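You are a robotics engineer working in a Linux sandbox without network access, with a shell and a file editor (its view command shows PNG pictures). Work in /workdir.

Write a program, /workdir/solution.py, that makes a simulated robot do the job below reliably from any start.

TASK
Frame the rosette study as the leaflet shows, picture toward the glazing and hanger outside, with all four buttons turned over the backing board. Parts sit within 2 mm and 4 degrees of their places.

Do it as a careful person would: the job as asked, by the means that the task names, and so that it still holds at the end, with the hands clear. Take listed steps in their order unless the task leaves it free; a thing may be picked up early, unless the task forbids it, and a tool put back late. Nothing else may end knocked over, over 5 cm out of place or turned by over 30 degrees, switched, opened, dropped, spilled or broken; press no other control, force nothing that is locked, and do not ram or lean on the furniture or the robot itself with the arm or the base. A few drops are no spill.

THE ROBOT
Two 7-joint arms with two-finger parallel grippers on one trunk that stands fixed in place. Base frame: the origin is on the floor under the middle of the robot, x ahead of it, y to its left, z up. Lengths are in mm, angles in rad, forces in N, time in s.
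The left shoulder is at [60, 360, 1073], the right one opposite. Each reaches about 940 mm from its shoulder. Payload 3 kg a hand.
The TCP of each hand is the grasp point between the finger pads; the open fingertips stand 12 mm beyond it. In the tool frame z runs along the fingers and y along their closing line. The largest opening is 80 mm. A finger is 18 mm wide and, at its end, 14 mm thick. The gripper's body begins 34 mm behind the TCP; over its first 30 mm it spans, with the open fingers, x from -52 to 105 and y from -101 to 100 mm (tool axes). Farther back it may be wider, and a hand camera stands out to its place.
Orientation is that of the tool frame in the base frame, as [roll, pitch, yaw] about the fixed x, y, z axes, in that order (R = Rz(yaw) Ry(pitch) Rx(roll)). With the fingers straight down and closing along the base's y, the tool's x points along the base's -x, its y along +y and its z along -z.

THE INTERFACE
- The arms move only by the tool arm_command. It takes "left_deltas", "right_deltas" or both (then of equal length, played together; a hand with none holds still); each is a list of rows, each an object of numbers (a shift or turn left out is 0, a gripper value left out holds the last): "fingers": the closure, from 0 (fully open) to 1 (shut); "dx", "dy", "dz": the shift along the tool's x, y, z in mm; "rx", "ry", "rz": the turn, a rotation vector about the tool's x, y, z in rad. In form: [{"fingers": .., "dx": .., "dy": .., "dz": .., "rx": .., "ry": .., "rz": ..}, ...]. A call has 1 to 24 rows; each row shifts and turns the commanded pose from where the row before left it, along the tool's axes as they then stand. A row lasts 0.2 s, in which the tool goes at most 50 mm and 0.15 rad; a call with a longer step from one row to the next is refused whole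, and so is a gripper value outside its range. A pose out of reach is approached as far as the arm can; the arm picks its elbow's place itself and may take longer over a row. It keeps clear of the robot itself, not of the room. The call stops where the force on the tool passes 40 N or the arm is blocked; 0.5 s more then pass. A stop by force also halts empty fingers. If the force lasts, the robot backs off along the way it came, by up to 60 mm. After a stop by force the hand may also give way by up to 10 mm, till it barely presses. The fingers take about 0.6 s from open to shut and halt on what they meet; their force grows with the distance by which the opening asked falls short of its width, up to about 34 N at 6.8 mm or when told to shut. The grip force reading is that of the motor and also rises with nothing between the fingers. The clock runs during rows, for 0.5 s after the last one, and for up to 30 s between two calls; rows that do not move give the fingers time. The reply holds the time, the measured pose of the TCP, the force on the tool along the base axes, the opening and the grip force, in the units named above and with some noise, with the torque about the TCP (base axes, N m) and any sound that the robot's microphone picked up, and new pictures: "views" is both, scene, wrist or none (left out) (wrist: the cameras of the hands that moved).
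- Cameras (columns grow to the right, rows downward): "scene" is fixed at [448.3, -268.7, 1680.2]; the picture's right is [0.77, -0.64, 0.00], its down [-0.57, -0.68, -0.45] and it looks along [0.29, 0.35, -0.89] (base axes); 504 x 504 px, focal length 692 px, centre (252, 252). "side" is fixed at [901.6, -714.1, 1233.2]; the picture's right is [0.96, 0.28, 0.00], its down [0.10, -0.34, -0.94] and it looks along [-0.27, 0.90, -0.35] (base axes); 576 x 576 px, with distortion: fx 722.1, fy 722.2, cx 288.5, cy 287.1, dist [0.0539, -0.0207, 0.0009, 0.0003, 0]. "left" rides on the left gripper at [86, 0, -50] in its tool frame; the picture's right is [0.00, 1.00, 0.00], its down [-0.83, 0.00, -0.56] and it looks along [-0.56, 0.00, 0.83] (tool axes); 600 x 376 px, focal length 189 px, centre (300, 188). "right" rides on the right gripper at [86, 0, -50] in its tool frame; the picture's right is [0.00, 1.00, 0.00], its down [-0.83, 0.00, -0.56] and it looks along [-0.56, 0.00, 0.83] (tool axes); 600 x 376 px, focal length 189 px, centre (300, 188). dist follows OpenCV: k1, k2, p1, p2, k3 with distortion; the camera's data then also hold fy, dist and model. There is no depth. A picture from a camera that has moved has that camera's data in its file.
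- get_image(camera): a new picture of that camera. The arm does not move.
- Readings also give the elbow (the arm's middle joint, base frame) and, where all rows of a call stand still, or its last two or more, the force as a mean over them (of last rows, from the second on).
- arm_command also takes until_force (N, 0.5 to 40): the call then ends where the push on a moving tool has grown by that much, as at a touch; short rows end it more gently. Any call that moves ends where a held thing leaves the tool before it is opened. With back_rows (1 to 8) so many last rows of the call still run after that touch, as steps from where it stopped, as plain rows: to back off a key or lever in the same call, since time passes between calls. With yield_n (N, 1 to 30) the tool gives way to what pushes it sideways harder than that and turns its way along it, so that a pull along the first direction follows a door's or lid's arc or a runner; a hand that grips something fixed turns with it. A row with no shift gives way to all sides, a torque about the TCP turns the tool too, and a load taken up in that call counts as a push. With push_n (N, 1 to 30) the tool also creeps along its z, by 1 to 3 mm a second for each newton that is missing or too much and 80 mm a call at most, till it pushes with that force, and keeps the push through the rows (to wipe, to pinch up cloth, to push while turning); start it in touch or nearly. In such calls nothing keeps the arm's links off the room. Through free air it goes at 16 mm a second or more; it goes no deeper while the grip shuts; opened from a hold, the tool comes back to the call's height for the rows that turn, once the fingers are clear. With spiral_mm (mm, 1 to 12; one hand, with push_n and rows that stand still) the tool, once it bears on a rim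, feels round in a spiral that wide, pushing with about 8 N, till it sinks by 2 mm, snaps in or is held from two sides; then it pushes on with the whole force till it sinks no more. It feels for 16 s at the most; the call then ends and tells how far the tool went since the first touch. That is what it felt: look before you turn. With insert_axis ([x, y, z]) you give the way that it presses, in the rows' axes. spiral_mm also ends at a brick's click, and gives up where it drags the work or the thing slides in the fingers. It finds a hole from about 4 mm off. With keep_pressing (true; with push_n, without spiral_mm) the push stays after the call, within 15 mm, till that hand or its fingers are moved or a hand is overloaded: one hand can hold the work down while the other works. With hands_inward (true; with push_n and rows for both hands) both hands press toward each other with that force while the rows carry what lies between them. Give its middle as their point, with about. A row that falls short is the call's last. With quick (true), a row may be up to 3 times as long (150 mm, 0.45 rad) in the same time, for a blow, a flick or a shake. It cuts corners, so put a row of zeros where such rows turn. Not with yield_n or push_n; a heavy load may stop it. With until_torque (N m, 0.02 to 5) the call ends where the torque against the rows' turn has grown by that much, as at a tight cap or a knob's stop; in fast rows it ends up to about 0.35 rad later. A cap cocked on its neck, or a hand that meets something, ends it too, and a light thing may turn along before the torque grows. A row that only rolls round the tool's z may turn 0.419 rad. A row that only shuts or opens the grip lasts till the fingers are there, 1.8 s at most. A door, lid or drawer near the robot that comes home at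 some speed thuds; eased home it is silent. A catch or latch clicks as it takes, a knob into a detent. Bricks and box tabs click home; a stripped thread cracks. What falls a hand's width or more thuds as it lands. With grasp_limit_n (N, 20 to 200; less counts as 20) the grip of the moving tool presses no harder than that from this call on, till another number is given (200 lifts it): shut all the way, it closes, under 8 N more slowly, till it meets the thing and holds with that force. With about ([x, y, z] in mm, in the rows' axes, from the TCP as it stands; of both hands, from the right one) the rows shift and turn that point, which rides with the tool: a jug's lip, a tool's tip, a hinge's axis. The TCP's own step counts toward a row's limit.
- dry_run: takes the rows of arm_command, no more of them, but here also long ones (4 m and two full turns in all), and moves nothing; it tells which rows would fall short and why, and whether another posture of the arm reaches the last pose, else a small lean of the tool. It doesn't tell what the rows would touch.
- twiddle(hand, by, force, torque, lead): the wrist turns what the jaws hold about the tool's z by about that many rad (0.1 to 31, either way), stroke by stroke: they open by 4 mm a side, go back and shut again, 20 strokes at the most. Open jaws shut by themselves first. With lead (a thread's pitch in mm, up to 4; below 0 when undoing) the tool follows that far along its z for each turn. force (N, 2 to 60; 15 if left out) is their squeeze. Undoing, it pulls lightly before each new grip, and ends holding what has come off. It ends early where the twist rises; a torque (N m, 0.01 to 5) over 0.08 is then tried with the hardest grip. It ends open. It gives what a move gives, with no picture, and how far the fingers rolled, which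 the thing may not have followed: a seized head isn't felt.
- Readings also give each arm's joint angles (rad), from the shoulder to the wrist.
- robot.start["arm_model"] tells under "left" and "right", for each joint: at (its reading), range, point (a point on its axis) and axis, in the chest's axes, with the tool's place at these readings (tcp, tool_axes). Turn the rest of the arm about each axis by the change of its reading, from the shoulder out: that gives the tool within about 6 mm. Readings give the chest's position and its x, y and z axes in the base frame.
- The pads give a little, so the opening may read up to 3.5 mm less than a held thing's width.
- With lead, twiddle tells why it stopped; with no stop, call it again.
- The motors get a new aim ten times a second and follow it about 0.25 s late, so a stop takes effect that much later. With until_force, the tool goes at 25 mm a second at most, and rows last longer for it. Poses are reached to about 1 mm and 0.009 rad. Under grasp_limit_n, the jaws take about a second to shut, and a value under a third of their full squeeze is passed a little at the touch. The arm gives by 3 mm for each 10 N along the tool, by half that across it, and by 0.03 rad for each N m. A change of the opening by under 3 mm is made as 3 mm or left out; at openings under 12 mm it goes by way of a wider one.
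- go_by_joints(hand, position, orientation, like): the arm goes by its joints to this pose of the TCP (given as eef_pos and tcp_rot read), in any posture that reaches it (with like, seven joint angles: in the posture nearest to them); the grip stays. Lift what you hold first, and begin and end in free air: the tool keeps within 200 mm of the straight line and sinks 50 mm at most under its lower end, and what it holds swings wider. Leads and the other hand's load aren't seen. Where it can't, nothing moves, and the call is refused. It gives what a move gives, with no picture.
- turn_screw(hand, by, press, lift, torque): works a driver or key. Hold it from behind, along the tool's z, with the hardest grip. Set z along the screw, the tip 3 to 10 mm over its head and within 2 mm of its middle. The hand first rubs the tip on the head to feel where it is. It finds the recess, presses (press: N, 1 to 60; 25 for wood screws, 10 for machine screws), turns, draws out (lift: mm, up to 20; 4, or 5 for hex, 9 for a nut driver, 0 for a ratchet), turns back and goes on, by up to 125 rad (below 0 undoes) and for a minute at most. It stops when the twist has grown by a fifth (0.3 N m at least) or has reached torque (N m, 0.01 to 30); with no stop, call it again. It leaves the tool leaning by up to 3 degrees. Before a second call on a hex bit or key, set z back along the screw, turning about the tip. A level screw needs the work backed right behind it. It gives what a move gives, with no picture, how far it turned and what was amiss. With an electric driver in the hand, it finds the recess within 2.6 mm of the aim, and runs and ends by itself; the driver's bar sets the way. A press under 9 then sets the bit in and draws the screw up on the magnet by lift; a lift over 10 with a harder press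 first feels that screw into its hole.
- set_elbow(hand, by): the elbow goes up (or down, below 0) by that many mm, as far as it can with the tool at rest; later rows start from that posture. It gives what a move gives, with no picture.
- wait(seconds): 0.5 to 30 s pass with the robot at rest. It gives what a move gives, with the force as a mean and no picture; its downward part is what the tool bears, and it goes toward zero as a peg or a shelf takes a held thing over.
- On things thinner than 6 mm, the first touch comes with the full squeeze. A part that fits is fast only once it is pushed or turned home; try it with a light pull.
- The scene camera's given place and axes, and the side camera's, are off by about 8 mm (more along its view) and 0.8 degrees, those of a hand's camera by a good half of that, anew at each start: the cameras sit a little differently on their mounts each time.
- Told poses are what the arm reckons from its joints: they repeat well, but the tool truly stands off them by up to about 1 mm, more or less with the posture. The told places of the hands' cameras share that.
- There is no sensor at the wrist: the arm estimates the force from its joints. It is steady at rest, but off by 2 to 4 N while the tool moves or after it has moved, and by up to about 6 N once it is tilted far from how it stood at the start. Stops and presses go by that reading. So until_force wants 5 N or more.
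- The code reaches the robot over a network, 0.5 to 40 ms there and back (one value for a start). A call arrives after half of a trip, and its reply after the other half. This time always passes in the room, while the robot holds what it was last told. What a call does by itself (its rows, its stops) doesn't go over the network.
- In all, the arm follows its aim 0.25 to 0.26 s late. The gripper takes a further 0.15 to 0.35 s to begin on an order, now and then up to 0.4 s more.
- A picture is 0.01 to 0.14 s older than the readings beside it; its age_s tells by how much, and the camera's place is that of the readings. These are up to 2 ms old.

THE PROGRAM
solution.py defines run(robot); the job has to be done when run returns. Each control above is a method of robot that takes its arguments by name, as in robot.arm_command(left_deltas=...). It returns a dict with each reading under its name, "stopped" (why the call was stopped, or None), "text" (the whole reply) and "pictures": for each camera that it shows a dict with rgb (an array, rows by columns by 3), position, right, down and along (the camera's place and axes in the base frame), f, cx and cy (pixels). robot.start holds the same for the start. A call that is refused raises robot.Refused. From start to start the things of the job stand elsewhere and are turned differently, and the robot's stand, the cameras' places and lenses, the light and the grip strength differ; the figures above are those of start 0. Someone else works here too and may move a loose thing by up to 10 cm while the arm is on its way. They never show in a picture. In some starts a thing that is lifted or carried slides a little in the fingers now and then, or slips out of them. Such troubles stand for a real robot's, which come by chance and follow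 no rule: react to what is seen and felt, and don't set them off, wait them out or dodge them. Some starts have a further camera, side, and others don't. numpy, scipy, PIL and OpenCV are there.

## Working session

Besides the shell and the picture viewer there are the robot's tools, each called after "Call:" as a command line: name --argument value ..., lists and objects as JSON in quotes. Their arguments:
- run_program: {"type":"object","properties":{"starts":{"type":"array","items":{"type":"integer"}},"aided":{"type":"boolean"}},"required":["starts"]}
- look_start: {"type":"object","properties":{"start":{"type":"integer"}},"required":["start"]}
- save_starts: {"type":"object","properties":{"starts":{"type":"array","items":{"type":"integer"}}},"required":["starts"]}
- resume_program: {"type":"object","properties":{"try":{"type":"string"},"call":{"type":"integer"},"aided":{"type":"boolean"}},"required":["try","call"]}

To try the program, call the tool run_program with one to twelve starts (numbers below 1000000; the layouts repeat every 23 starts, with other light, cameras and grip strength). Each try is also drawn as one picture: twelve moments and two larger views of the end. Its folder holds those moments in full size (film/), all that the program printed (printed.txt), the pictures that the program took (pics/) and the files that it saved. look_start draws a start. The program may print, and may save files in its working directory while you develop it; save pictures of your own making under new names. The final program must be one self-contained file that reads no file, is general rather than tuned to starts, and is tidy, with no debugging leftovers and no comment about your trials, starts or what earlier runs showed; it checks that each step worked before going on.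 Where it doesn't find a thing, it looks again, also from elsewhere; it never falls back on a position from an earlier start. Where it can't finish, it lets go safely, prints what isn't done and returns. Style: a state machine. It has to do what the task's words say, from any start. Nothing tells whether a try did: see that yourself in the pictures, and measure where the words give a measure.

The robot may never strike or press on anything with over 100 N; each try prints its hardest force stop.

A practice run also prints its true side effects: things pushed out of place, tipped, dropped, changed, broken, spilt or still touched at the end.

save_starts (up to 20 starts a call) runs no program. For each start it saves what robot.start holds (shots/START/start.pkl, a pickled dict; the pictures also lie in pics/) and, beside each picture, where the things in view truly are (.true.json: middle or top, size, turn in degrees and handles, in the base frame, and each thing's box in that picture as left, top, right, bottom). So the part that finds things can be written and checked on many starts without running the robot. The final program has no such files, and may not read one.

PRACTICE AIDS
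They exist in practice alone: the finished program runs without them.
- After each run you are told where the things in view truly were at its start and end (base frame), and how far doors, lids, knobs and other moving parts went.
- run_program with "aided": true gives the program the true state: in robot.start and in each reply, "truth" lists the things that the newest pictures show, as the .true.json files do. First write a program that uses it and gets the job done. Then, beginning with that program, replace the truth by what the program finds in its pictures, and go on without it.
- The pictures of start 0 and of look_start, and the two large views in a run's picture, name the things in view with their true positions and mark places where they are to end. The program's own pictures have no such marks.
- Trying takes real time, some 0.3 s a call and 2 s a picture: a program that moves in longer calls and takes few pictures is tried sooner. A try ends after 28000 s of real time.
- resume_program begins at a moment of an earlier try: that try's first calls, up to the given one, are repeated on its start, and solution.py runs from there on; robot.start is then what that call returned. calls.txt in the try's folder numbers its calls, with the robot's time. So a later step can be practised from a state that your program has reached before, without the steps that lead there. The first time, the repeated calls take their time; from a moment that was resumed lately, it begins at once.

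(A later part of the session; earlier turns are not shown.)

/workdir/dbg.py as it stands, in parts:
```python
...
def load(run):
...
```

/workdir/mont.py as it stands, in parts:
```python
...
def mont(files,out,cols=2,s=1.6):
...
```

Call:
run_program --starts '[2036,2037,2038,2039,2040,2041,2042,2043,2044,2045,2046,2047]'

```text
start 2036: the program ran to its end; ended at 380 s after 258 calls; force stops 0; side effects: none; picture: runs/045_start2036/film.png
truly, at the start (base frame, mm): picture frame middle [652.0, 27.0, 769.0], turned -51.0 degrees; glazing pane middle [778.0, -169.0, 821.0], turned -62.0 degrees; window mount middle [811.0, -151.0, 821.0], turned -62.0 degrees; rosette study middle [842.0, -135.0, 821.0], turned -62.0 degrees; backing board middle [875.0, -118.0, 821.0], turned -62.0 degrees; framing leaflet middle [798.0, 206.0, 893.0], turned -46.0 degrees; left turn button middle [589.0, 89.0, 782.0], turned to 0.0 degrees (shut 0.0, open 90.0); back turn button middle [697.0, 76.0, 782.0], turned to 0.0 degrees (shut 0.0, open 90.0); front turn button middle [607.0, -22.0, 782.0], turned to 0.0 degrees (shut 0.0, open 90.0); right turn button middle [715.0, -35.0, 782.0], turned to 0.0 degrees (shut 0.0, open 90.0); brush drawer middle [640.0, 132.0, 648.0], slid to 0.0 (shut 0.0, open 300.0); pencil sketch middle [749.0, 538.0, 760.0], its own corners [[639.0, 555.0, 761.0], [743.0, 426.0, 761.0], [860.0, 521.0, 761.0], [756.0, 649.0, 761.0]], 100% lying open; mop brush middle [928.0, 415.0, 766.0], turned 48.0 degrees; round brush middle [959.0, 385.0, 764.0], turned 43.0 degrees
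truly, at the end (base frame, mm): picture frame middle [659.0, 32.0, 769.0], turned -51.0 degrees; glazing pane middle [660.0, 32.0, 768.0], turned -51.0 degrees; window mount middle [660.0, 32.0, 771.0], turned -51.0 degrees; rosette study middle [659.0, 33.0, 773.0], turned -51.0 degrees; backing board middle [659.0, 33.0, 777.0], turned -51.0 degrees; back turn button middle [703.0, 67.0, 782.0], turned to 88.8 degrees (shut 0.0, open 90.0); front turn button middle [615.0, -3.0, 782.0], turned to 90.0 degrees (shut 0.0, open 90.0); left turn button middle [610.0, 93.0, 782.0], turned to 90.7 degrees (shut 0.0, open 90.0); right turn button middle [708.0, -29.0, 782.0], turned to 90.7 degrees (shut 0.0, open 90.0); framing leaflet middle [798.0, 206.0, 893.0], turned -46.0 degrees; framing rack middle [829.0, -141.0, 797.0], turned -62.0 degrees; brush drawer middle [640.0, 132.0, 648.0], slid to 0.0 (shut 0.0, open 300.0); small watercolour block cover middle [458.0, 869.0, 872.0], turned to -0.0 degrees (shut 0.0, open 180.0)
truly, parts that move: left turn button turns from 0 (shut) to 90 (open) degrees: 0 at the start, 0 to 90.7 on the way, 90.7 at the end; back turn button turns from 0 (shut) to 90 (open) degrees: 0 at the start, 0 to 88.8 on the way, 88.8 at the end; front turn button turns from 0 (shut) to 90 (open) degrees: 0 at the start, 0 to 90.2 on the way, 90 at the end; right turn button turns from 0 (shut) to 90 (open) degrees: 0 at the start, 0 to 90.7 on the way, 90.7 at the end; brush drawer slides from 0 (shut) to 300 (open) mm: 0 at the start, 0 to 0 on the way, 0 at the end; small watercolour block cover turns from 0 (shut) to 180 (open) degrees: -0 at the start, -0 to -0 on the way, -0 at the end; mixing flap turns from 0 (shut) to 180 (open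) degrees: 180 at the start, 180 to 180 on the way, 180 at the end

start 2037: the program ran to its end; ended at 371 s after 256 calls; force stops 0; side effects: none; picture: runs/045_start2037/film.png
truly, at the start (base frame, mm): picture frame middle [634.0, 103.0, 769.0], turned -123.0 degrees; glazing pane middle [790.0, -117.0, 821.0], turned -31.0 degrees; window mount middle [809.0, -85.0, 821.0], turned -31.0 degrees; rosette study middle [826.0, -55.0, 821.0], turned -31.0 degrees; backing board middle [845.0, -23.0, 821.0], turned -31.0 degrees; front turn button middle [573.0, 131.0, 782.0], turned to 0.0 degrees (shut 0.0, open 90.0); left turn button middle [674.0, 182.0, 782.0], turned to 0.0 degrees (shut 0.0, open 90.0); right turn button middle [594.0, 24.0, 782.0], turned to 0.0 degrees (shut 0.0, open 90.0); framing leaflet middle [792.0, 277.0, 893.0], turned -44.0 degrees; back turn button middle [694.0, 76.0, 782.0], turned to 0.0 degrees (shut 0.0, open 90.0); framing rack middle [820.0, -66.0, 797.0], turned -31.0 degrees
truly, at the end (base frame, mm): picture frame middle [628.0, 110.0, 769.0], turned -123.0 degrees; glazing pane middle [628.0, 110.0, 768.0], turned 57.0 degrees; window mount middle [628.0, 110.0, 771.0], turned 57.0 degrees; rosette study middle [628.0, 110.0, 773.0], turned 57.0 degrees; backing board middle [628.0, 110.0, 777.0], turned 57.0 degrees; front turn button middle [581.0, 141.0, 782.0], turned to 90.7 degrees (shut 0.0, open 90.0); back turn button middle [675.0, 80.0, 782.0], turned to 88.1 degrees (shut 0.0, open 90.0); right turn button middle [586.0, 45.0, 782.0], turned to 90.1 degrees (shut 0.0, open 90.0); left turn button middle [671.0, 175.0, 782.0], turned to 90.1 degrees (shut 0.0,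 open 90.0); framing leaflet middle [792.0, 277.0, 893.0], turned -44.0 degrees; framing rack middle [820.0, -64.0, 797.0], turned -31.0 degrees; brush drawer middle [640.0, 202.0, 648.0], slid to 0.0 (shut 0.0, open 300.0)
truly, parts that move: front turn button turns from 0 (shut) to 90 (open) degrees: 0 at the start, 0 to 90.8 on the way, 90.7 at the end; left turn button turns from 0 (shut) to 90 (open) degrees: 0 at the start, 0 to 90.1 on the way, 90.1 at the end; right turn button turns from 0 (shut) to 90 (open) degrees: 0 at the start, 0 to 90.1 on the way, 90.1 at the end; back turn button turns from 0 (shut) to 90 (open) degrees: 0 at the start, 0 to 88.1 on the way, 88.1 at the end; brush drawer slides from 0 (shut) to 300 (open) mm: 0 at the start, 0 to 0 on the way, 0 at the end

start 2038: the program ran to its end; ended at 354 s after 236 calls; force stops 0; side effects: none; picture: runs/045_start2038/film.png
truly, at the start (base frame, mm): picture frame middle [658.0, 21.0, 769.0], turned 53.0 degrees; glazing pane middle [802.0, -177.0, 821.0], turned -19.0 degrees; window mount middle [814.0, -142.0, 821.0], turned -19.0 degrees; rosette study middle [825.0, -109.0, 821.0], turned -19.0 degrees; backing board middle [838.0, -74.0, 821.0], turned -19.0 degrees; framing leaflet middle [765.0, 253.0, 893.0], turned -44.0 degrees; back turn button middle [600.0, 53.0, 782.0], turned to 0.0 degrees (shut 0.0, open 90.0); right turn button middle [703.0, 98.0, 782.0], turned to 0.0 degrees (shut 0.0, open 90.0); left turn button middle [613.0, -55.0, 782.0], turned to 0.0 degrees (shut 0.0, open 90.0); front turn button middle [717.0, -10.0, 782.0], turned to 0.0 degrees (shut 0.0, open 90.0); framing rack middle [821.0, -121.0, 797.0], turned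 -19.0 degrees; brush drawer middle [605.0, 167.0, 648.0], slid to 0.0 (shut 0.0, open 300.0)
truly, at the end (base frame, mm): picture frame middle [655.0, 19.0, 769.0], turned 53.0 degrees; glazing pane middle [654.0, 19.0, 768.0], turned 53.0 degrees; window mount middle [654.0, 19.0, 771.0], turned 53.0 degrees; rosette study middle [654.0, 19.0, 773.0], turned 53.0 degrees; backing board middle [655.0, 19.0, 777.0], turned 53.0 degrees; back turn button middle [610.0, 53.0, 782.0], turned to 90.6 degrees (shut 0.0, open 90.0); front turn button middle [700.0, -15.0, 782.0], turned to 90.5 degrees (shut 0.0, open 90.0); left turn button middle [608.0, -44.0, 782.0], turned to 89.8 degrees (shut 0.0, open 90.0); right turn button middle [702.0, 81.0, 782.0], turned to 90.4 degrees (shut 0.0, open 90.0); framing leaflet middle [765.0, 253.0, 893.0], turned -44.0 degrees; framing rack middle [821.0, -122.0, 797.0], turned -19.0 degrees; brush drawer middle [605.0, 167.0, 648.0], slid to 0.0 (shut 0.0, open 300.0); flower painting middle [1034.0, 87.0, 761.0], its own corners [[921.0, 90.0, 762.0], [1047.0, -22.0, 763.0], [1145.0, 85.0, 762.0], [1025.0, 198.0, 762.0]], 100% lying open
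truly, parts that move: back turn button turns from 0 (shut) to 90 (open) degrees: 0 at the start, 0 to 90.6 on the way, 90.6 at the end; right turn button turns from 0 (shut) to 90 (open) degrees: 0 at the start, 0 to 90.4 on the way, 90.4 at the end; left turn button turns from 0 (shut) to 90 (open) degrees: 0 at the start, 0 to 89.8 on the way, 89.8 at the end; front turn button turns from 0 (shut) to 90 (open) degrees: 0 at the start, 0 to 90.5 on the way, 90.5 at the end; brush drawer slides from 0 (shut) to 300 (open) mm: 0 at the start, 0 to 0 on the way, 0 at the end; mixing flap turns from 0 (shut) to 180 (open) degrees: 180 at the start, 180 to 180 on the way, 180 at the end

start 2039: the program ran to its end; ended at 409 s after 272 calls; force stops 0; side effects: none; picture: runs/045_start2039/film.png
truly, at the start (base frame, mm): picture frame middle [570.0, 173.0, 769.0], turned 34.0 degrees; glazing pane middle [735.0, -60.0, 821.0], turned -75.0 degrees; window mount middle [771.0, -50.0, 821.0], turned -75.0 degrees; rosette study middle [804.0, -41.0, 821.0], turned -75.0 degrees; backing board middle [840.0, -32.0, 821.0], turned -75.0 degrees; framing leaflet middle [756.0, 325.0, 893.0], turned -45.0 degrees; right turn button middle [637.0, 230.0, 782.0], turned to 0.0 degrees (shut 0.0, open 90.0); back turn button middle [525.0, 222.0, 782.0], turned to 0.0 degrees (shut 0.0, open 90.0); front turn button middle [616.0, 124.0, 782.0], turned to 0.0 degrees (shut 0.0, open 90.0); left turn button middle [503.0, 115.0, 782.0], turned to 0.0 degrees (shut 0.0, open 90.0); framing rack middle [792.0, -45.0, 797.0], turned -75.0 degrees; brush drawer middle [605.0, 238.0, 648.0], slid to 0.0 (shut 0.0, open 300.0); blank sheet middle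 [983.0, -233.0, 760.0], its own corners [[872.0, -235.0, 761.0], [996.0, -344.0, 761.0], [1094.0, -230.0, 761.0], [970.0, -122.0, 761.0]], 100% lying open
truly, at the end (base frame, mm): picture frame middle [567.0, 173.0, 769.0], turned 34.0 degrees; glazing pane middle [568.0, 173.0, 768.0], turned 34.0 degrees; window mount middle [566.0, 173.0, 771.0], turned 34.0 degrees; rosette study middle [566.0, 173.0, 773.0], turned 35.0 degrees; backing board middle [566.0, 173.0, 777.0], turned 35.0 degrees; front turn button middle [598.0, 127.0, 782.0], turned to 89.9 degrees (shut 0.0, open 90.0); back turn button middle [535.0, 220.0, 782.0], turned to 89.9 degrees (shut 0.0, open 90.0); left turn button middle [502.0, 129.0, 782.0], turned to 90.6 degrees (shut 0.0, open 90.0); right turn button middle [631.0, 217.0, 782.0], turned to 90.2 degrees (shut 0.0, open 90.0); framing leaflet middle [756.0, 325.0, 893.0], turned -45.0 degrees; brush drawer middle [605.0, 238.0, 648.0], slid to 0.0 (shut 0.0, open 300.0); framing rack middle [791.0, -44.0, 797.0], turned -75.0 degrees
truly, parts that move: right turn button turns from 0 (shut) to 90 (open) degrees: 0 at the start, 0 to 90.3 on the way, 90.2 at the end; back turn button turns from 0 (shut) to 90 (open) degrees: 0 at the start, 0 to 89.9 on the way, 89.9 at the end; front turn button turns from 0 (shut) to 90 (open) degrees: 0 at the start, 0 to 89.9 on the way, 89.9 at the end; left turn button turns from 0 (shut) to 90 (open) degrees: 0 at the start, 0 to 90.6 on the way, 90.6 at the end; brush drawer slides from 0 (shut) to 300 (open) mm: 0 at the start, 0 to 0 on the way, 0 at the end

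start 2040: the program ran to its end; ended at 302 s after 208 calls; force stops 0; side effects: none; picture: runs/045_start2040/film.png
truly, at the start (base frame, mm): picture frame middle [507.0, 163.0, 769.0], turned -88.0 degrees; glazing pane middle [496.0, -145.0, 821.0], turned -79.0 degrees; window mount middle [533.0, -138.0, 821.0], turned -79.0 degrees; rosette study middle [567.0, -131.0, 821.0], turned -79.0 degrees; backing board middle [603.0, -124.0, 821.0], turned -79.0 degrees; framing leaflet middle [762.0, 191.0, 893.0], turned -88.0 degrees; back turn button middle [572.0, 175.0, 782.0], turned to 0.0 degrees (shut 0.0, open 90.0); left turn button middle [494.0, 251.0, 782.0], turned to 0.0 degrees (shut 0.0, open 90.0); framing rack middle [555.0, -133.0, 797.0], turned -79.0 degrees; right turn button middle [519.0, 75.0, 782.0], turned to 0.0 degrees (shut 0.0, open 90.0); front turn button middle [441.0, 151.0, 782.0], turned to 0.0 degrees (shut 0.0, open 90.0); blank sheet middle [530.0, -360.0, 760.0], its own corners [[449.0, -283.0, 761.0], [461.0, -448.0, 761.0], [610.0, -437.0, 761.0], [599.0, -273.0, 761.0]], 100% lying open; brush drawer middle [596.0, 240.0, 648.0], slid to 0.0 (shut 0.0, open 300.0); paper towel middle [770.0, -295.0, 760.0], its own corners [[717.0, -214.0, 761.0], [690.0, -351.0, 760.0], [823.0, -377.0, 760.0], [849.0, -239.0, 761.0]], 100% lying open
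truly, at the end (base frame, mm): picture frame middle [514.0, 157.0, 769.0], turned -84.0 degrees; glazing pane middle [515.0, 156.0, 768.0], turned -84.0 degrees; window mount middle [515.0, 156.0, 771.0], turned -84.0 degrees; rosette study middle [514.0, 157.0, 773.0], turned -84.0 degrees; backing board middle [515.0, 157.0, 777.0], turned -84.0 degrees; back turn button middle [570.0, 163.0, 782.0], turned to 89.9 degrees (shut 0.0, open 90.0); front turn button middle [458.0, 151.0, 782.0], turned to 89.5 degrees (shut 0.0, open 90.0); right turn button middle [523.0, 79.0, 782.0], turned to 90.0 degrees (shut 0.0, open 90.0); left turn button middle [506.0, 234.0, 782.0], turned to 89.6 degrees (shut 0.0, open 90.0); framing leaflet middle [762.0, 191.0, 893.0], turned -88.0 degrees; brush drawer middle [596.0, 240.0, 648.0], slid to 0.0 (shut 0.0, open 300.0); framing rack middle [556.0, -133.0, 797.0], turned -79.0 degrees
truly, parts that move: back turn button turns from 0 (shut) to 90 (open) degrees: 0 at the start, 0 to 89.9 on the way, 89.9 at the end; left turn button turns from 0 (shut) to 90 (open) degrees: 0 at the start, 0 to 89.6 on the way, 89.6 at the end; right turn button turns from 0 (shut) to 90 (open) degrees: 0 at the start, 0 to 90 on the way, 90 at the end; front turn button turns from 0 (shut) to 90 (open) degrees: 0 at the start, 0 to 89.5 on the way, 89.5 at the end; brush drawer slides from 0 (shut) to 300 (open) mm: 0 at the start, 0 to 0 on the way, 0 at the end; mixing flap turns from 0 (shut) to 180 (open) degrees: 180 at the start, 180 to 180 on the way, 180 at the end

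start 2041: the program ran to its end; ended at 355 s after 260 calls; force stops 0; side effects: none; picture: runs/045_start2041/film.png
truly, at the start (base frame, mm): picture frame middle [566.0, 183.0, 769.0], turned 99.0 degrees; glazing pane middle [757.0, -63.0, 821.0], turned -52.0 degrees; window mount middle [786.0, -40.0, 821.0], turned -52.0 degrees; rosette study middle [813.0, -18.0, 821.0], turned -52.0 degrees; backing board middle [843.0, 4.0, 821.0], turned -52.0 degrees; right turn button middle [543.0, 269.0, 782.0], turned to 0.0 degrees (shut 0.0, open 90.0); back turn button middle [503.0, 163.0, 782.0], turned to 0.0 degrees (shut 0.0, open 90.0); front turn button middle [630.0, 203.0, 782.0], turned to 0.0 degrees (shut 0.0, open 90.0); framing leaflet middle [756.0, 325.0, 893.0], turned -45.0 degrees; left turn button middle [590.0, 98.0, 782.0], turned to 0.0 degrees (shut 0.0, open 90.0); brush drawer middle [605.0, 237.0, 648.0], slid to 0.0 (shut 0.0, open 300.0)
truly, at the end (base frame, mm): picture frame middle [567.0, 190.0, 769.0], turned 105.0 degrees; glazing pane middle [568.0, 189.0, 768.0], turned -75.0 degrees; window mount middle [567.0, 190.0, 771.0], turned -75.0 degrees; rosette study middle [567.0, 190.0, 773.0], turned -75.0 degrees; backing board middle [567.0, 190.0, 777.0], turned -75.0 degrees; front turn button middle [621.0, 204.0, 782.0], turned to 89.4 degrees (shut 0.0, open 90.0); back turn button middle [513.0, 175.0, 782.0], turned to 90.2 degrees (shut 0.0, open 90.0); right turn button middle [547.0, 265.0, 782.0], turned to 91.6 degrees (shut 0.0, open 90.0); left turn button middle [587.0, 114.0, 782.0], turned to 90.3 degrees (shut 0.0, open 90.0); framing leaflet middle [758.0, 327.0, 893.0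], turned -45.0 degrees; brush drawer middle [605.0, 237.0, 648.0], slid to 0.0 (shut 0.0, open 300.0); framing rack middle [804.0, -26.0, 797.0], turned -52.0 degrees
truly, parts that move: right turn button turns from 0 (shut) to 90 (open) degrees: 0 at the start, 0 to 91.6 on the way, 91.6 at the end; back turn button turns from 0 (shut) to 90 (open) degrees: 0 at the start, 0 to 90.2 on the way, 90.2 at the end; front turn button turns from 0 (shut) to 90 (open) degrees: 0 at the start, 0 to 89.4 on the way, 89.4 at the end; left turn button turns from 0 (shut) to 90 (open) degrees: 0 at the start, 0 to 90.3 on the way, 90.3 at the end; brush drawer slides from 0 (shut) to 300 (open) mm: 0 at the start, 0 to 0 on the way, 0 at the end

start 2042: the program ran to its end; ended at 348 s after 241 calls; force stops 0; side effects: none; picture: runs/045_start2042/film.png
truly, at the start (base frame, mm): picture frame middle [580.0, -10.0, 769.0], turned 152.0 degrees; glazing pane middle [735.0, -247.0, 821.0], turned -27.0 degrees; window mount middle [752.0, -214.0, 821.0], turned -27.0 degrees; rosette study middle [768.0, -183.0, 821.0], turned -27.0 degrees; backing board middle [785.0, -150.0, 821.0], turned -27.0 degrees; framing leaflet middle [730.0, 151.0, 893.0], turned -45.0 degrees; front turn button middle [602.0, 53.0, 782.0], turned to 0.0 degrees (shut 0.0, open 90.0); right turn button middle [498.0, 22.0, 782.0], turned to 0.0 degrees (shut 0.0, open 90.0); back turn button middle [558.0, -73.0, 782.0], turned to 0.0 degrees (shut 0.0, open 90.0); left turn button middle [663.0, -42.0, 782.0], turned to 0.0 degrees (shut 0.0, open 90.0); framing rack middle [762.0, -194.0, 797.0], turned -27.0 degrees; brush drawer middle [570.0, 61.0,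 648.0], slid to 0.0 (shut 0.0, open 300.0); pencil sketch middle [679.0, 467.0, 760.0], its own corners [[568.0, 484.0, 761.0], [672.0, 356.0, 761.0], [789.0, 450.0, 761.0], [685.0, 578.0, 761.0]], 100% lying open
truly, at the end (base frame, mm): picture frame middle [582.0, -8.0, 769.0], turned 151.0 degrees; glazing pane middle [582.0, -8.0, 768.0], turned -29.0 degrees; window mount middle [582.0, -8.0, 771.0], turned -29.0 degrees; rosette study middle [582.0, -8.0, 773.0], turned -29.0 degrees; backing board middle [583.0, -8.0, 777.0], turned -29.0 degrees; front turn button middle [609.0, 41.0, 782.0], turned to 89.4 degrees (shut 0.0, open 90.0); back turn button middle [554.0, -57.0, 782.0], turned to 89.9 degrees (shut 0.0, open 90.0); right turn button middle [513.0, 30.0, 782.0], turned to 90.2 degrees (shut 0.0, open 90.0); left turn button middle [650.0, -46.0, 782.0], turned to 89.2 degrees (shut 0.0, open 90.0); framing leaflet middle [730.0, 151.0, 893.0], turned -45.0 degrees; framing rack middle [762.0, -194.0, 797.0], turned -27.0 degrees; brush drawer middle [570.0, 61.0, 648.0], slid to 0.0 (shut 0.0, open 300.0); small watercolour block cover middle [387.0, 798.0, 872.0], turned to -0.0 degrees (shut 0.0, open 180.0); small watercolour block middle [389.0, 799.0, 865.0], turned -53.0 degrees
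truly, parts that move: front turn button turns from 0 (shut) to 90 (open) degrees: 0 at the start, 0 to 89.4 on the way, 89.4 at the end; right turn button turns from 0 (shut) to 90 (open) degrees: 0 at the start, 0 to 90.6 on the way, 90.2 at the end; back turn button turns from 0 (shut) to 90 (open) degrees: 0 at the start, 0 to 89.9 on the way, 89.9 at the end; left turn button turns from 0 (shut) to 90 (open) degrees: 0 at the start, 0 to 89.2 on the way, 89.2 at the end; brush drawer slides from 0 (shut) to 300 (open) mm: 0 at the start, 0 to 0 on the way, 0 at the end; small watercolour block cover turns from 0 (shut) to 180 (open) degrees: -0 at the start, -0 to -0 on the way, -0 at the end

start 2043: the program ran to its end; ended at 439 s after 298 calls; force stops 0; side effects: none; picture: runs/045_start2043/film.png
truly, at the start (base frame, mm): picture frame middle [442.0, -304.0, 769.0], turned -94.0 degrees; glazing pane middle [381.0, -644.0, 821.0], turned -73.0 degrees; window mount middle [417.0, -633.0, 821.0], turned -73.0 degrees; rosette study middle [450.0, -623.0, 821.0], turned -73.0 degrees; backing board middle [486.0, -613.0, 821.0], turned -73.0 degrees; left turn button middle [438.0, -216.0, 782.0], turned to 0.0 degrees (shut 0.0, open 90.0); back turn button middle [508.0, -299.0, 782.0], turned to 0.0 degrees (shut 0.0, open 90.0); framing leaflet middle [665.0, -305.0, 893.0], turned -90.0 degrees; blank sheet middle [430.0, -860.0, 760.0], its own corners [[349.0, -783.0, 761.0], [361.0, -948.0, 761.0], [511.0, -937.0, 761.0], [499.0, -772.0, 761.0]], 100% lying open; front turn button middle [376.0, -310.0, 782.0], turned to 0.0 degrees (shut 0.0, open 90.0); framing rack middle [438.0, -627.0, 797.0], turned -73.0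 degrees; right turn button middle [447.0, -393.0, 782.0], turned to 0.0 degrees (shut 0.0, open 90.0)
truly, at the end (base frame, mm): picture frame middle [439.0, -305.0, 769.0], turned -93.0 degrees; glazing pane middle [439.0, -305.0, 768.0], turned 87.0 degrees; window mount middle [439.0, -304.0, 771.0], turned 87.0 degrees; rosette study middle [439.0, -304.0, 773.0], turned 87.0 degrees; backing board middle [439.0, -304.0, 777.0], turned 87.0 degrees; back turn button middle [495.0, -308.0, 782.0], turned to 89.9 degrees (shut 0.0, open 90.0); front turn button middle [383.0, -302.0, 782.0], turned to 89.5 degrees (shut 0.0, open 90.0); right turn button middle [435.0, -383.0, 782.0], turned to 89.5 degrees (shut 0.0, open 90.0); left turn button middle [443.0, -227.0, 782.0], turned to 90.1 degrees (shut 0.0, open 90.0); framing leaflet middle [665.0, -305.0, 893.0], turned -90.0 degrees; brush drawer middle [496.0, -260.0, 648.0], slid to 0.0 (shut 0.0, open 300.0); framing rack middle [438.0, -627.0, 797.0], turned -73.0 degrees
truly, parts that move: left turn button turns from 0 (shut) to 90 (open) degrees: 0 at the start, 0 to 90.1 on the way, 90.1 at the end; back turn button turns from 0 (shut) to 90 (open) degrees: 0 at the start, 0 to 89.9 on the way, 89.9 at the end; front turn button turns from 0 (shut) to 90 (open) degrees: 0 at the start, 0 to 89.6 on the way, 89.5 at the end; right turn button turns from 0 (shut) to 90 (open) degrees: 0 at the start, 0 to 89.5 on the way, 89.5 at the end; brush drawer slides from 0 (shut) to 300 (open) mm: 0 at the start, 0 to 0 on the way, 0 at the end; mixing flap turns from 0 (shut) to 180 (open) degrees: 180 at the start, 180 to 180 on the way, 180 at the end
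pick: stopped in row 4 (right hand): the held thing left the tool; the commanded pose is now the measured one

start 2044: the program ran to its end; ended at 460 s after 316 calls; force stops 0; side effects: none; picture: runs/045_start2044/film.png
truly, at the start (base frame, mm): picture frame middle [622.0, 64.0, 769.0], turned -66.0 degrees; glazing pane middle [803.0, -182.0, 821.0], turned -41.0 degrees; window mount middle [828.0, -154.0, 821.0], turned -41.0 degrees; rosette study middle [851.0, -128.0, 821.0], turned -41.0 degrees; backing board middle [875.0, -100.0, 821.0], turned -41.0 degrees; left turn button middle [578.0, 140.0, 782.0], turned to 0.0 degrees (shut 0.0, open 90.0); front turn button middle [566.0, 28.0, 782.0], turned to 0.0 degrees (shut 0.0, open 90.0); back turn button middle [679.0, 99.0, 782.0], turned to 0.0 degrees (shut 0.0, open 90.0); framing leaflet middle [827.0, 184.0, 893.0], turned -45.0 degrees; right turn button middle [667.0, -13.0, 782.0], turned to 0.0 degrees (shut 0.0, open 90.0); framing rack middle [842.0, -137.0, 797.0], turned -41.0 degrees
truly, at the end (base frame, mm): picture frame middle [606.0, 58.0, 769.0], turned -57.0 degrees; glazing pane middle [606.0, 57.0, 768.0], turned 123.0 degrees; window mount middle [606.0, 58.0, 771.0], turned 123.0 degrees; rosette study middle [606.0, 57.0, 773.0], turned 123.0 degrees; backing board middle [606.0, 58.0, 777.0], turned 123.0 degrees; back turn button middle [653.0, 89.0, 782.0], turned to 87.9 degrees (shut 0.0, open 90.0); front turn button middle [560.0, 27.0, 782.0], turned to 88.5 degrees (shut 0.0, open 90.0); left turn button middle [564.0, 123.0, 782.0], turned to 89.5 degrees (shut 0.0, open 90.0); right turn button middle [650.0, -7.0,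 782.0], turned to 89.3 degrees (shut 0.0, open 90.0); framing leaflet middle [827.0, 184.0, 893.0], turned -45.0 degrees; brush drawer middle [676.0, 96.0, 648.0], slid to 0.0 (shut 0.0, open 300.0); framing rack middle [841.0, -135.0, 797.0], turned -41.0 degrees
truly, parts that move: left turn button turns from 0 (shut) to 90 (open) degrees: 0 at the start, 0 to 89.5 on the way, 89.5 at the end; front turn button turns from 0 (shut) to 90 (open) degrees: 0 at the start, 0 to 88.6 on the way, 88.5 at the end; back turn button turns from 0 (shut) to 90 (open) degrees: 0 at the start, 0 to 87.9 on the way, 87.9 at the end; right turn button turns from 0 (shut) to 90 (open) degrees: 0 at the start, 0 to 89.3 on the way, 89.3 at the end; brush drawer slides from 0 (shut) to 300 (open) mm: 0 at the start, 0 to 0 on the way, 0 at the end; small watercolour block cover turns from 0 (shut) to 180 (open) degrees: -0 at the start, -0 to -0 on the way, -0 at the end

start 2045: the program ran to its end; ended at 375 s after 259 calls; force stops 0; side effects: none; picture: runs/045_start2045/film.png
truly, at the start (base frame, mm): picture frame middle [633.0, 118.0, 769.0], turned 163.0 degrees; glazing pane middle [750.0, -79.0, 821.0], turned -63.0 degrees; window mount middle [784.0, -62.0, 821.0], turned -63.0 degrees; rosette study middle [814.0, -46.0, 821.0], turned -63.0 degrees; backing board middle [847.0, -29.0, 821.0], turned -63.0 degrees; right turn button middle [546.0, 135.0, 782.0], turned to 0.0 degrees (shut 0.0, open 90.0); front turn button middle [643.0, 184.0, 782.0], turned to 0.0 degrees (shut 0.0, open 90.0); back turn button middle [623.0, 52.0, 782.0], turned to 0.0 degrees (shut 0.0, open 90.0); left turn button middle [720.0, 102.0,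 782.0], turned to 0.0 degrees (shut 0.0, open 90.0); framing leaflet middle [756.0, 325.0, 893.0], turned -45.0 degrees; brush drawer middle [605.0, 238.0, 648.0], slid to 0.0 (shut 0.0, open 300.0); framing rack middle [803.0, -51.0, 797.0], turned -63.0 degrees
truly, at the end (base frame, mm): picture frame middle [632.0, 114.0, 769.0], turned 164.0 degrees; glazing pane middle [632.0, 115.0, 768.0], turned -16.0 degrees; window mount middle [632.0, 113.0, 771.0], turned -16.0 degrees; rosette study middle [632.0, 113.0, 773.0], turned -16.0 degrees; backing board middle [632.0, 113.0, 777.0], turned -16.0 degrees; front turn button middle [647.0, 168.0, 782.0], turned to 89.7 degrees (shut 0.0, open 90.0); back turn button middle [617.0, 60.0, 782.0], turned to 88.8 degrees (shut 0.0, open 90.0); left turn button middle [707.0, 92.0, 782.0], turned to 90.4 degrees (shut 0.0, open 90.0); right turn button middle [557.0, 135.0, 782.0], turned to 89.4 degrees (shut 0.0, open 90.0); framing leaflet middle [756.0, 325.0, 893.0], turned -45.0 degrees; framing rack middle [805.0, -51.0, 797.0], turned -62.0 degrees; brush drawer middle [605.0, 238.0, 648.0], slid to 0.0 (shut 0.0, open 300.0)
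truly, parts that move: right turn button turns from 0 (shut) to 90 (open) degrees: 0 at the start, 0 to 89.4 on the way, 89.4 at the end; front turn button turns from 0 (shut) to 90 (open) degrees: 0 at the start, 0 to 89.7 on the way, 89.7 at the end; back turn button turns from 0 (shut) to 90 (open) degrees: 0 at the start, 0 to 88.8 on the way, 88.8 at the end; left turn button turns from 0 (shut) to 90 (open) degrees: 0 at the start, 0 to 90.4 on the way, 90.4 at the end; brush drawer slides from 0 (shut) to 300 (open) mm: 0 at the start, 0 to 0 on the way, 0 at the end; mixing flap turns from 0 (shut) to 180 (open) degrees: 180 at the start, 180 to 180 on the way, 180 at the end
pick: stopped in row 4 (left hand): the held thing left the tool; the commanded pose is now the measured one

start 2046: the program ran to its end; ended at 367 s after 253 calls; force stops 0; side effects: none; picture: runs/045_start2046/film.png
truly, at the start (base frame, mm): picture frame middle [736.0, 130.0, 769.0], turned -112.0 degrees; glazing pane middle [710.0, -114.0, 821.0], turned -105.0 degrees; window mount middle [746.0, -123.0, 821.0], turned -105.0 degrees; rosette study middle [780.0, -132.0, 821.0], turned -105.0 degrees; backing board middle [815.0, -142.0, 821.0], turned -105.0 degrees; front turn button middle [671.0, 145.0, 782.0], turned to 0.0 degrees (shut 0.0, open 90.0); left turn button middle [760.0, 215.0, 782.0], turned to 0.0 degrees (shut 0.0, open 90.0); right turn button middle [713.0, 44.0, 782.0], turned to 0.0 degrees (shut 0.0, open 90.0); blank sheet middle [730.0, -360.0, 760.0], its own corners [[649.0, -283.0, 761.0], [661.0, -448.0, 761.0], [810.0, -437.0, 761.0], [799.0, -273.0, 761.0]], 100% lying open; back turn button middle [801.0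, 115.0, 782.0], turned to 0.0 degrees (shut 0.0, open 90.0); framing rack middle [768.0, -129.0, 797.0], turned -105.0 degrees; framing leaflet middle [965.0, 195.0, 893.0], turned -90.0 degrees; brush drawer middle [796.0, 240.0, 648.0], slid to 0.0 (shut 0.0, open 300.0)
truly, at the end (base frame, mm): picture frame middle [737.0, 131.0, 769.0], turned -112.0 degrees; glazing pane middle [737.0, 130.0, 768.0], turned -111.0 degrees; window mount middle [737.0, 131.0, 771.0], turned -112.0 degrees; rosette study middle [737.0, 131.0, 773.0], turned -112.0 degrees; backing board middle [737.0, 131.0, 777.0], turned -112.0 degrees; front turn button middle [685.0, 152.0, 782.0], turned to 89.7 degrees (shut 0.0, open 90.0); back turn button middle [789.0, 110.0, 782.0], turned to 90.1 degrees (shut 0.0, open 90.0); left turn button middle [765.0, 204.0, 782.0], turned to 88.6 degrees (shut 0.0, open 90.0); right turn button middle [708.0, 58.0, 782.0], turned to 90.3 degrees (shut 0.0, open 90.0); framing leaflet middle [965.0, 195.0, 893.0], turned -90.0 degrees; framing rack middle [766.0, -129.0, 797.0], turned -105.0 degrees; brush drawer middle [796.0, 240.0, 648.0], slid to 0.0 (shut 0.0, open 300.0); flower painting middle [1043.0, -120.0, 761.0], its own corners [[964.0, -38.0, 762.0], [975.0, -207.0, 763.0], [1120.0, -200.0, 762.0], [1114.0, -35.0, 762.0]], 100% lying open
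truly, parts that move: front turn button turns from 0 (shut) to 90 (open) degrees: 0 at the start, 0 to 89.7 on the way, 89.7 at the end; left turn button turns from 0 (shut) to 90 (open) degrees: 0 at the start, 0 to 88.6 on the way, 88.6 at the end; right turn button turns from 0 (shut) to 90 (open) degrees: 0 at the start, 0 to 90.3 on the way, 90.3 at the end; back turn button turns from 0 (shut) to 90 (open) degrees: 0 at the start, 0 to 90.1 on the way, 90.1 at the end; brush drawer slides from 0 (shut) to 300 (open) mm: 0 at the start, 0 to 0 on the way, 0 at the end; mixing flap turns from 0 (shut) to 180 (open) degrees: 180 at the start, 180 to 180 on the way, 180 at the end

start 2047: the program ran to its end; ended at 457 s after 301 calls; force stops 0; side effects: none; picture: runs/045_start2047/film.png
truly, at the start (base frame, mm): picture frame middle [651.0, 113.0, 769.0], turned 39.0 degrees; glazing pane middle [787.0, -103.0, 821.0], turned -52.0 degrees; window mount middle [816.0, -80.0, 821.0], turned -52.0 degrees; rosette study middle [844.0, -59.0, 821.0], turned -52.0 degrees; backing board middle [873.0, -36.0, 821.0], turned -52.0 degrees; back turn button middle [602.0, 158.0, 782.0], turned to 0.0 degrees (shut 0.0, open 90.0); right turn button middle [713.0, 176.0, 782.0], turned to 0.0 degrees (shut 0.0, open 90.0); framing leaflet middle [802.0, 285.0, 893.0], turned -45.0 degrees; left turn button middle [589.0, 50.0, 782.0], turned to 0.0 degrees (shut 0.0, open 90.0); front turn button middle [701.0, 68.0, 782.0], turned to 0.0 degrees (shut 0.0, open 90.0); brush drawer middle [640.0, 202.0, 648.0], slid to 0.0 (shut 0.0, open 300.0)
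truly, at the end (base frame, mm): picture frame middle [647.0, 115.0, 769.0], turned 40.0 degrees; glazing pane middle [648.0, 116.0, 768.0], turned 40.0 degrees; window mount middle [647.0, 115.0, 771.0], turned 40.0 degrees; rosette study middle [647.0, 115.0, 773.0], turned 40.0 degrees; backing board middle [647.0, 115.0, 777.0], turned 40.0 degrees; front turn button middle [683.0, 72.0, 782.0], turned to 90.7 degrees (shut 0.0, open 90.0); back turn button middle [611.0, 158.0, 782.0], turned to 89.4 degrees (shut 0.0, open 90.0); right turn button middle [707.0, 165.0, 782.0], turned to 90.3 degrees (shut 0.0, open 90.0); left turn button middle [587.0, 65.0, 782.0], turned to 89.3 degrees (shut 0.0, open 90.0); framing leaflet middle [802.0, 285.0, 893.0], turned -45.0 degrees; framing rack middle [834.0, -66.0, 797.0], turned -52.0 degrees; brush drawer middle [640.0, 202.0, 648.0], slid to 0.0 (shut 0.0, open 300.0)
truly, parts that move: back turn button turns from 0 (shut) to 90 (open) degrees: 0 at the start, 0 to 89.4 on the way, 89.4 at the end; right turn button turns from 0 (shut) to 90 (open) degrees: 0 at the start, 0 to 90.3 on the way, 90.3 at the end; left turn button turns from 0 (shut) to 90 (open) degrees: 0 at the start, 0 to 89.4 on the way, 89.3 at the end; front turn button turns from 0 (shut) to 90 (open) degrees: 0 at the start, 0 to 90.7 on the way, 90.7 at the end; brush drawer slides from 0 (shut) to 300 (open) mm: 0 at the start, 0 to 0 on the way, 0 at the end
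```

```bash
cd /workdir && ls runs/045_start2041 runs/045_start2041/film; ls runs/045_start2041/pics | grep png | tr '\n' ' '; for d in runs/045*; do echo $d $(cat $d/printed.txt | cut -c1-100); done; python3 - <<'EOF'
import glob,cv2,mont
ims=[]
for d in sorted(glob.glob('runs/045*')):
    f=sorted(glob.glob(d+'/pics/*.png'))[-1]; im=cv2.imread(f)[20:260,150:450]
    im=cv2.resize(cv2.convertScaleAbs(im,alpha=1.5),None,fx=1.6,fy=1.6,interpolation=cv2.INTER_CUBIC); cv2.putText(im,d[-4:],(5,22),0,.7,(255,255,255),2); ims.append(im)
mont.mont(ims,'m.png',4,1)
EOF
```

```text
runs/045_start2041:
calls.txt
film
film.png
pics
printed.txt
solution.py

runs/045_start2041/film:
00_0s.png
01_24s.png
02_42s.png
03_68s.png
04_85s.png
05_112s.png
06_133s.png
07_171s.png
08_203s.png
09_255s.png
10_300s.png
11_355s.png
000_left.png 000_right.png 000_scene.png 000_side.png 001_scene.png 002_left.png 003_right.png 010_left.png 014_left.png 018_left.png 021_left.png 027_left.png 034_left.png 038_left.png 047_left.png 056_left.png 070_left.png 077_left.png 081_left.png 090_left.png 099_left.png 112_left.png 119_left.png 122_left.png 131_left.png 139_left.png 152_left.png 158_left.png 162_left.png 171_left.png 179_left.png 191_left.png 200_left.png 204_left.png 213_left.png 217_left.png 226_left.png 231_left.png 240_left.png 244_left.png 253_left.png 257_left.png 266_left.png 270_left.png 279_left.png 283_left.png 291_left.png 294_left.png runs/045_start2036
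runs/045_start2037
runs/045_start2038
runs/045_start2039
runs/045_start2040
runs/045_start2041
runs/045_start2042
runs/045_start2043 pick: stopped in row 4 (right hand): the held thing left the tool; the commanded pose is now the mea
runs/045_start2044
runs/045_start2045 pick: stopped in row 4 (left hand): the held thing left the tool; the commanded pose is now the meas
runs/045_start2046
runs/045_start2047
```

View /workdir/m.png

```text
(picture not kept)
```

View /workdir/runs/045_start2041/film.png

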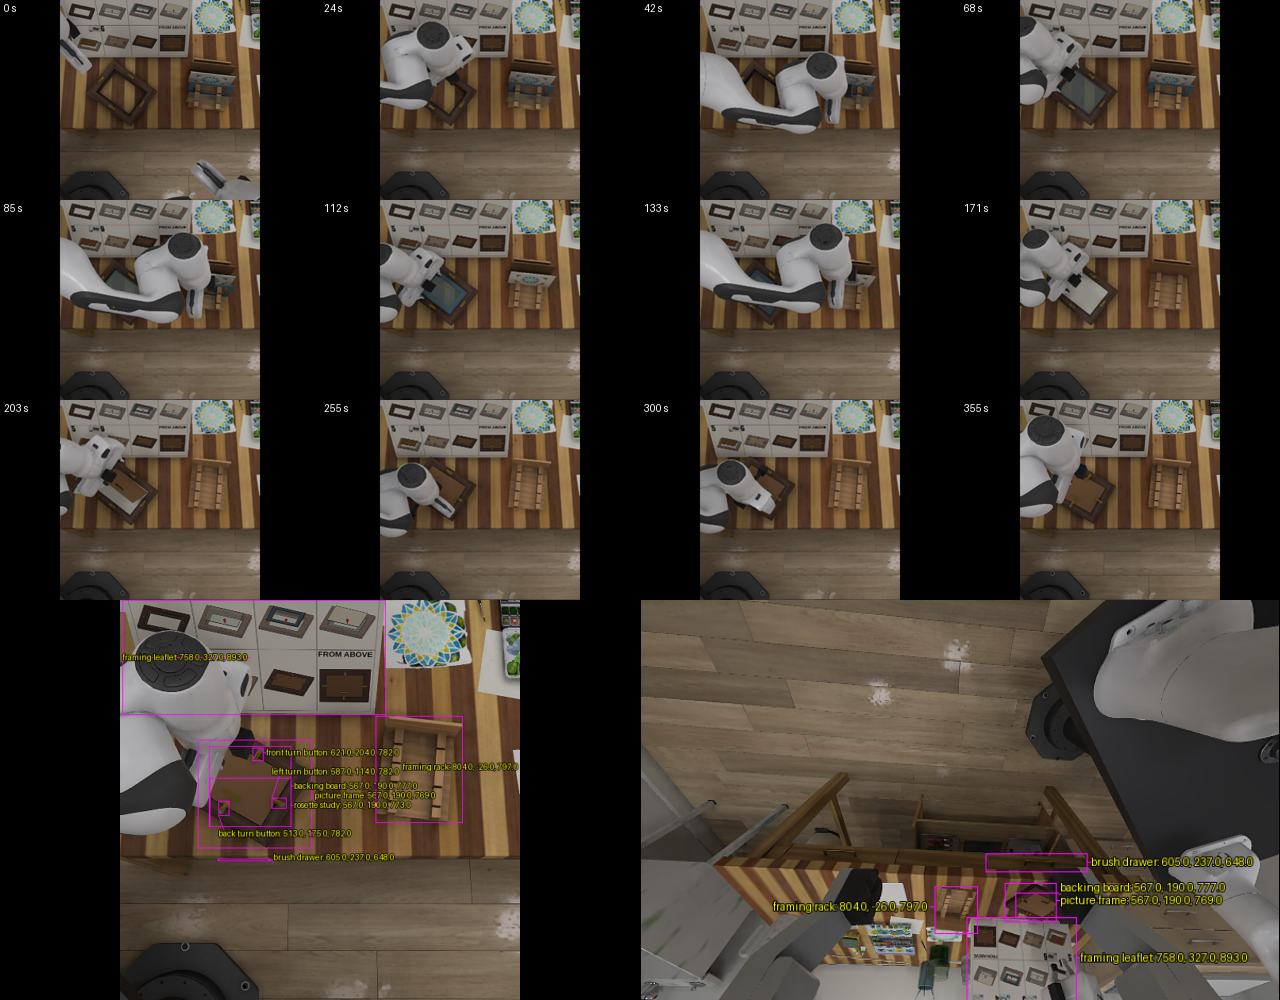

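```bash
cd /workdir && sed -n 30,52p runs/045_start2045/calls.txt | cut -c1-170; ls runs/045_start2045/pics | grep png | tr '\n' ' '; echo; ls runs/045_start2043/pics | grep png | tr '\n' ' '; echo; md5sum solution.py prog.py runs/045_start2036/solution.py
```

```text
30 50.0 s arm_command
31 50.0 s get_image
32 52.3 s arm_command
33 55.4 s arm_command
34 56.5 s arm_command
35 57.5 s arm_command
36 59.0 s arm_command
37 59.0 s get_image
38 63.4 s arm_command
39 66.1 s arm_command
40 67.5 s arm_command
41 67.5 s dry_run
42 69.3 s arm_command
43 71.2 s arm_command
44 71.2 s get_image
45 73.3 s arm_command
46 76.2 s arm_command
47 77.3 s arm_command
48 79.2 s arm_command
49 82.0 s arm_command
50 83.1 s arm_command
51 84.4 s arm_command
52 84.5 s dry_run
000_left.png 000_right.png 000_scene.png 000_side.png 001_scene.png 002_left.png 003_right.png 010_left.png 014_left.png 017_left.png 021_left.png 026_left.png 033_left.png 037_left.png 044_left.png 053_left.png 067_left.png 074_left.png 078_left.png 087_left.png 096_left.png 109_left.png 118_left.png 123_left.png 130_left.png 133_left.png 141_left.png 149_left.png 162_left.png 173_left.png 175_left.png 178_left.png 180_left.png 183_left.png 185_left.png 190_left.png 196_left.png 200_left.png 208_left.png 216_left.png 228_left.png 237_left.png 242_left.png 251_left.png 255_left.png 264_left.png 269_left.png 278_left.png 282_left.png 290_left.png 294_left.png 
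000_left.png 000_right.png 000_scene.png 000_side.png 001_scene.png 002_left.png 003_right.png 011_right.png 014_right.png 018_right.png 021_right.png 028_right.png 033_right.png 045_right.png 047_right.png 051_right.png 053_right.png 056_right.png 058_right.png 063_right.png 068_right.png 073_right.png 083_right.png 091_right.png 105_right.png 112_right.png 117_right.png 126_right.png 134_right.png 147_right.png 153_right.png 158_right.png 167_right.png 180_right.png 188_right.png 200_right.png 207_right.png 211_right.png 219_right.png 226_right.png 238_right.png 247_right.png 251_right.png 260_right.png 267_right.png 275_right.png 282_left.png 285_left.png 288_left.png 291_left.png 297_left.png 305_left.png 309_left.png 317_left.png 322_left.png 331_left.png 334_left.png 
d23e52beb368f315beea6d0ee5a096bc  solution.py
d23e52beb368f315beea6d0ee5a096bc  prog.py
d23e52beb368f315beea6d0ee5a096bc  runs/045_start2036/solution.py
```

```bash
cd /workdir && python3 - <<'EOF'
import glob,cv2,mont,json,numpy as np
ims=[]
def tile(f,t):
    im=cv2.imread(f)[0:260,130:470]; im=cv2.resize(cv2.convertScaleAbs(im,alpha=1.35),None,fx=1.3,fy=1.3,interpolation=cv2.INTER_CUBIC); cv2.putText(im,t,(5,22),0,.7,(0,255,255),2); ims.append(im)
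for d in sorted(glob.glob('runs/045*')):
    fs=[f for f in sorted(glob.glob(d+'/pics/*.png')) if int(f.split('/')[-1][:3])>22]
    def pale(f):
        j=json.load(open(f[:-3]+'json'))
        if j['position'][2]>990: return 0
        b,g,r=cv2.imread(f)[90:190,260:340].astype(float).transpose(2,0,1)
        return ((r<1.35*b)&(b<1.1*r)&(g>95)).mean()*g.mean()
    f=max(fs,key=pale); tile(f,d[-4:]+' #'+f.split('/')[-1][:3])
for f in ('045_start2043/pics/047_right','045_start2043/pics/053_right','045_start2045/pics/175_left','045_start2045/pics/180_left'): tile('runs/'+f+'.png',f[9:13]+' after slip')
mont.mont(ims,'m.png',4,1)
EOF
```

```text
(no output)
```

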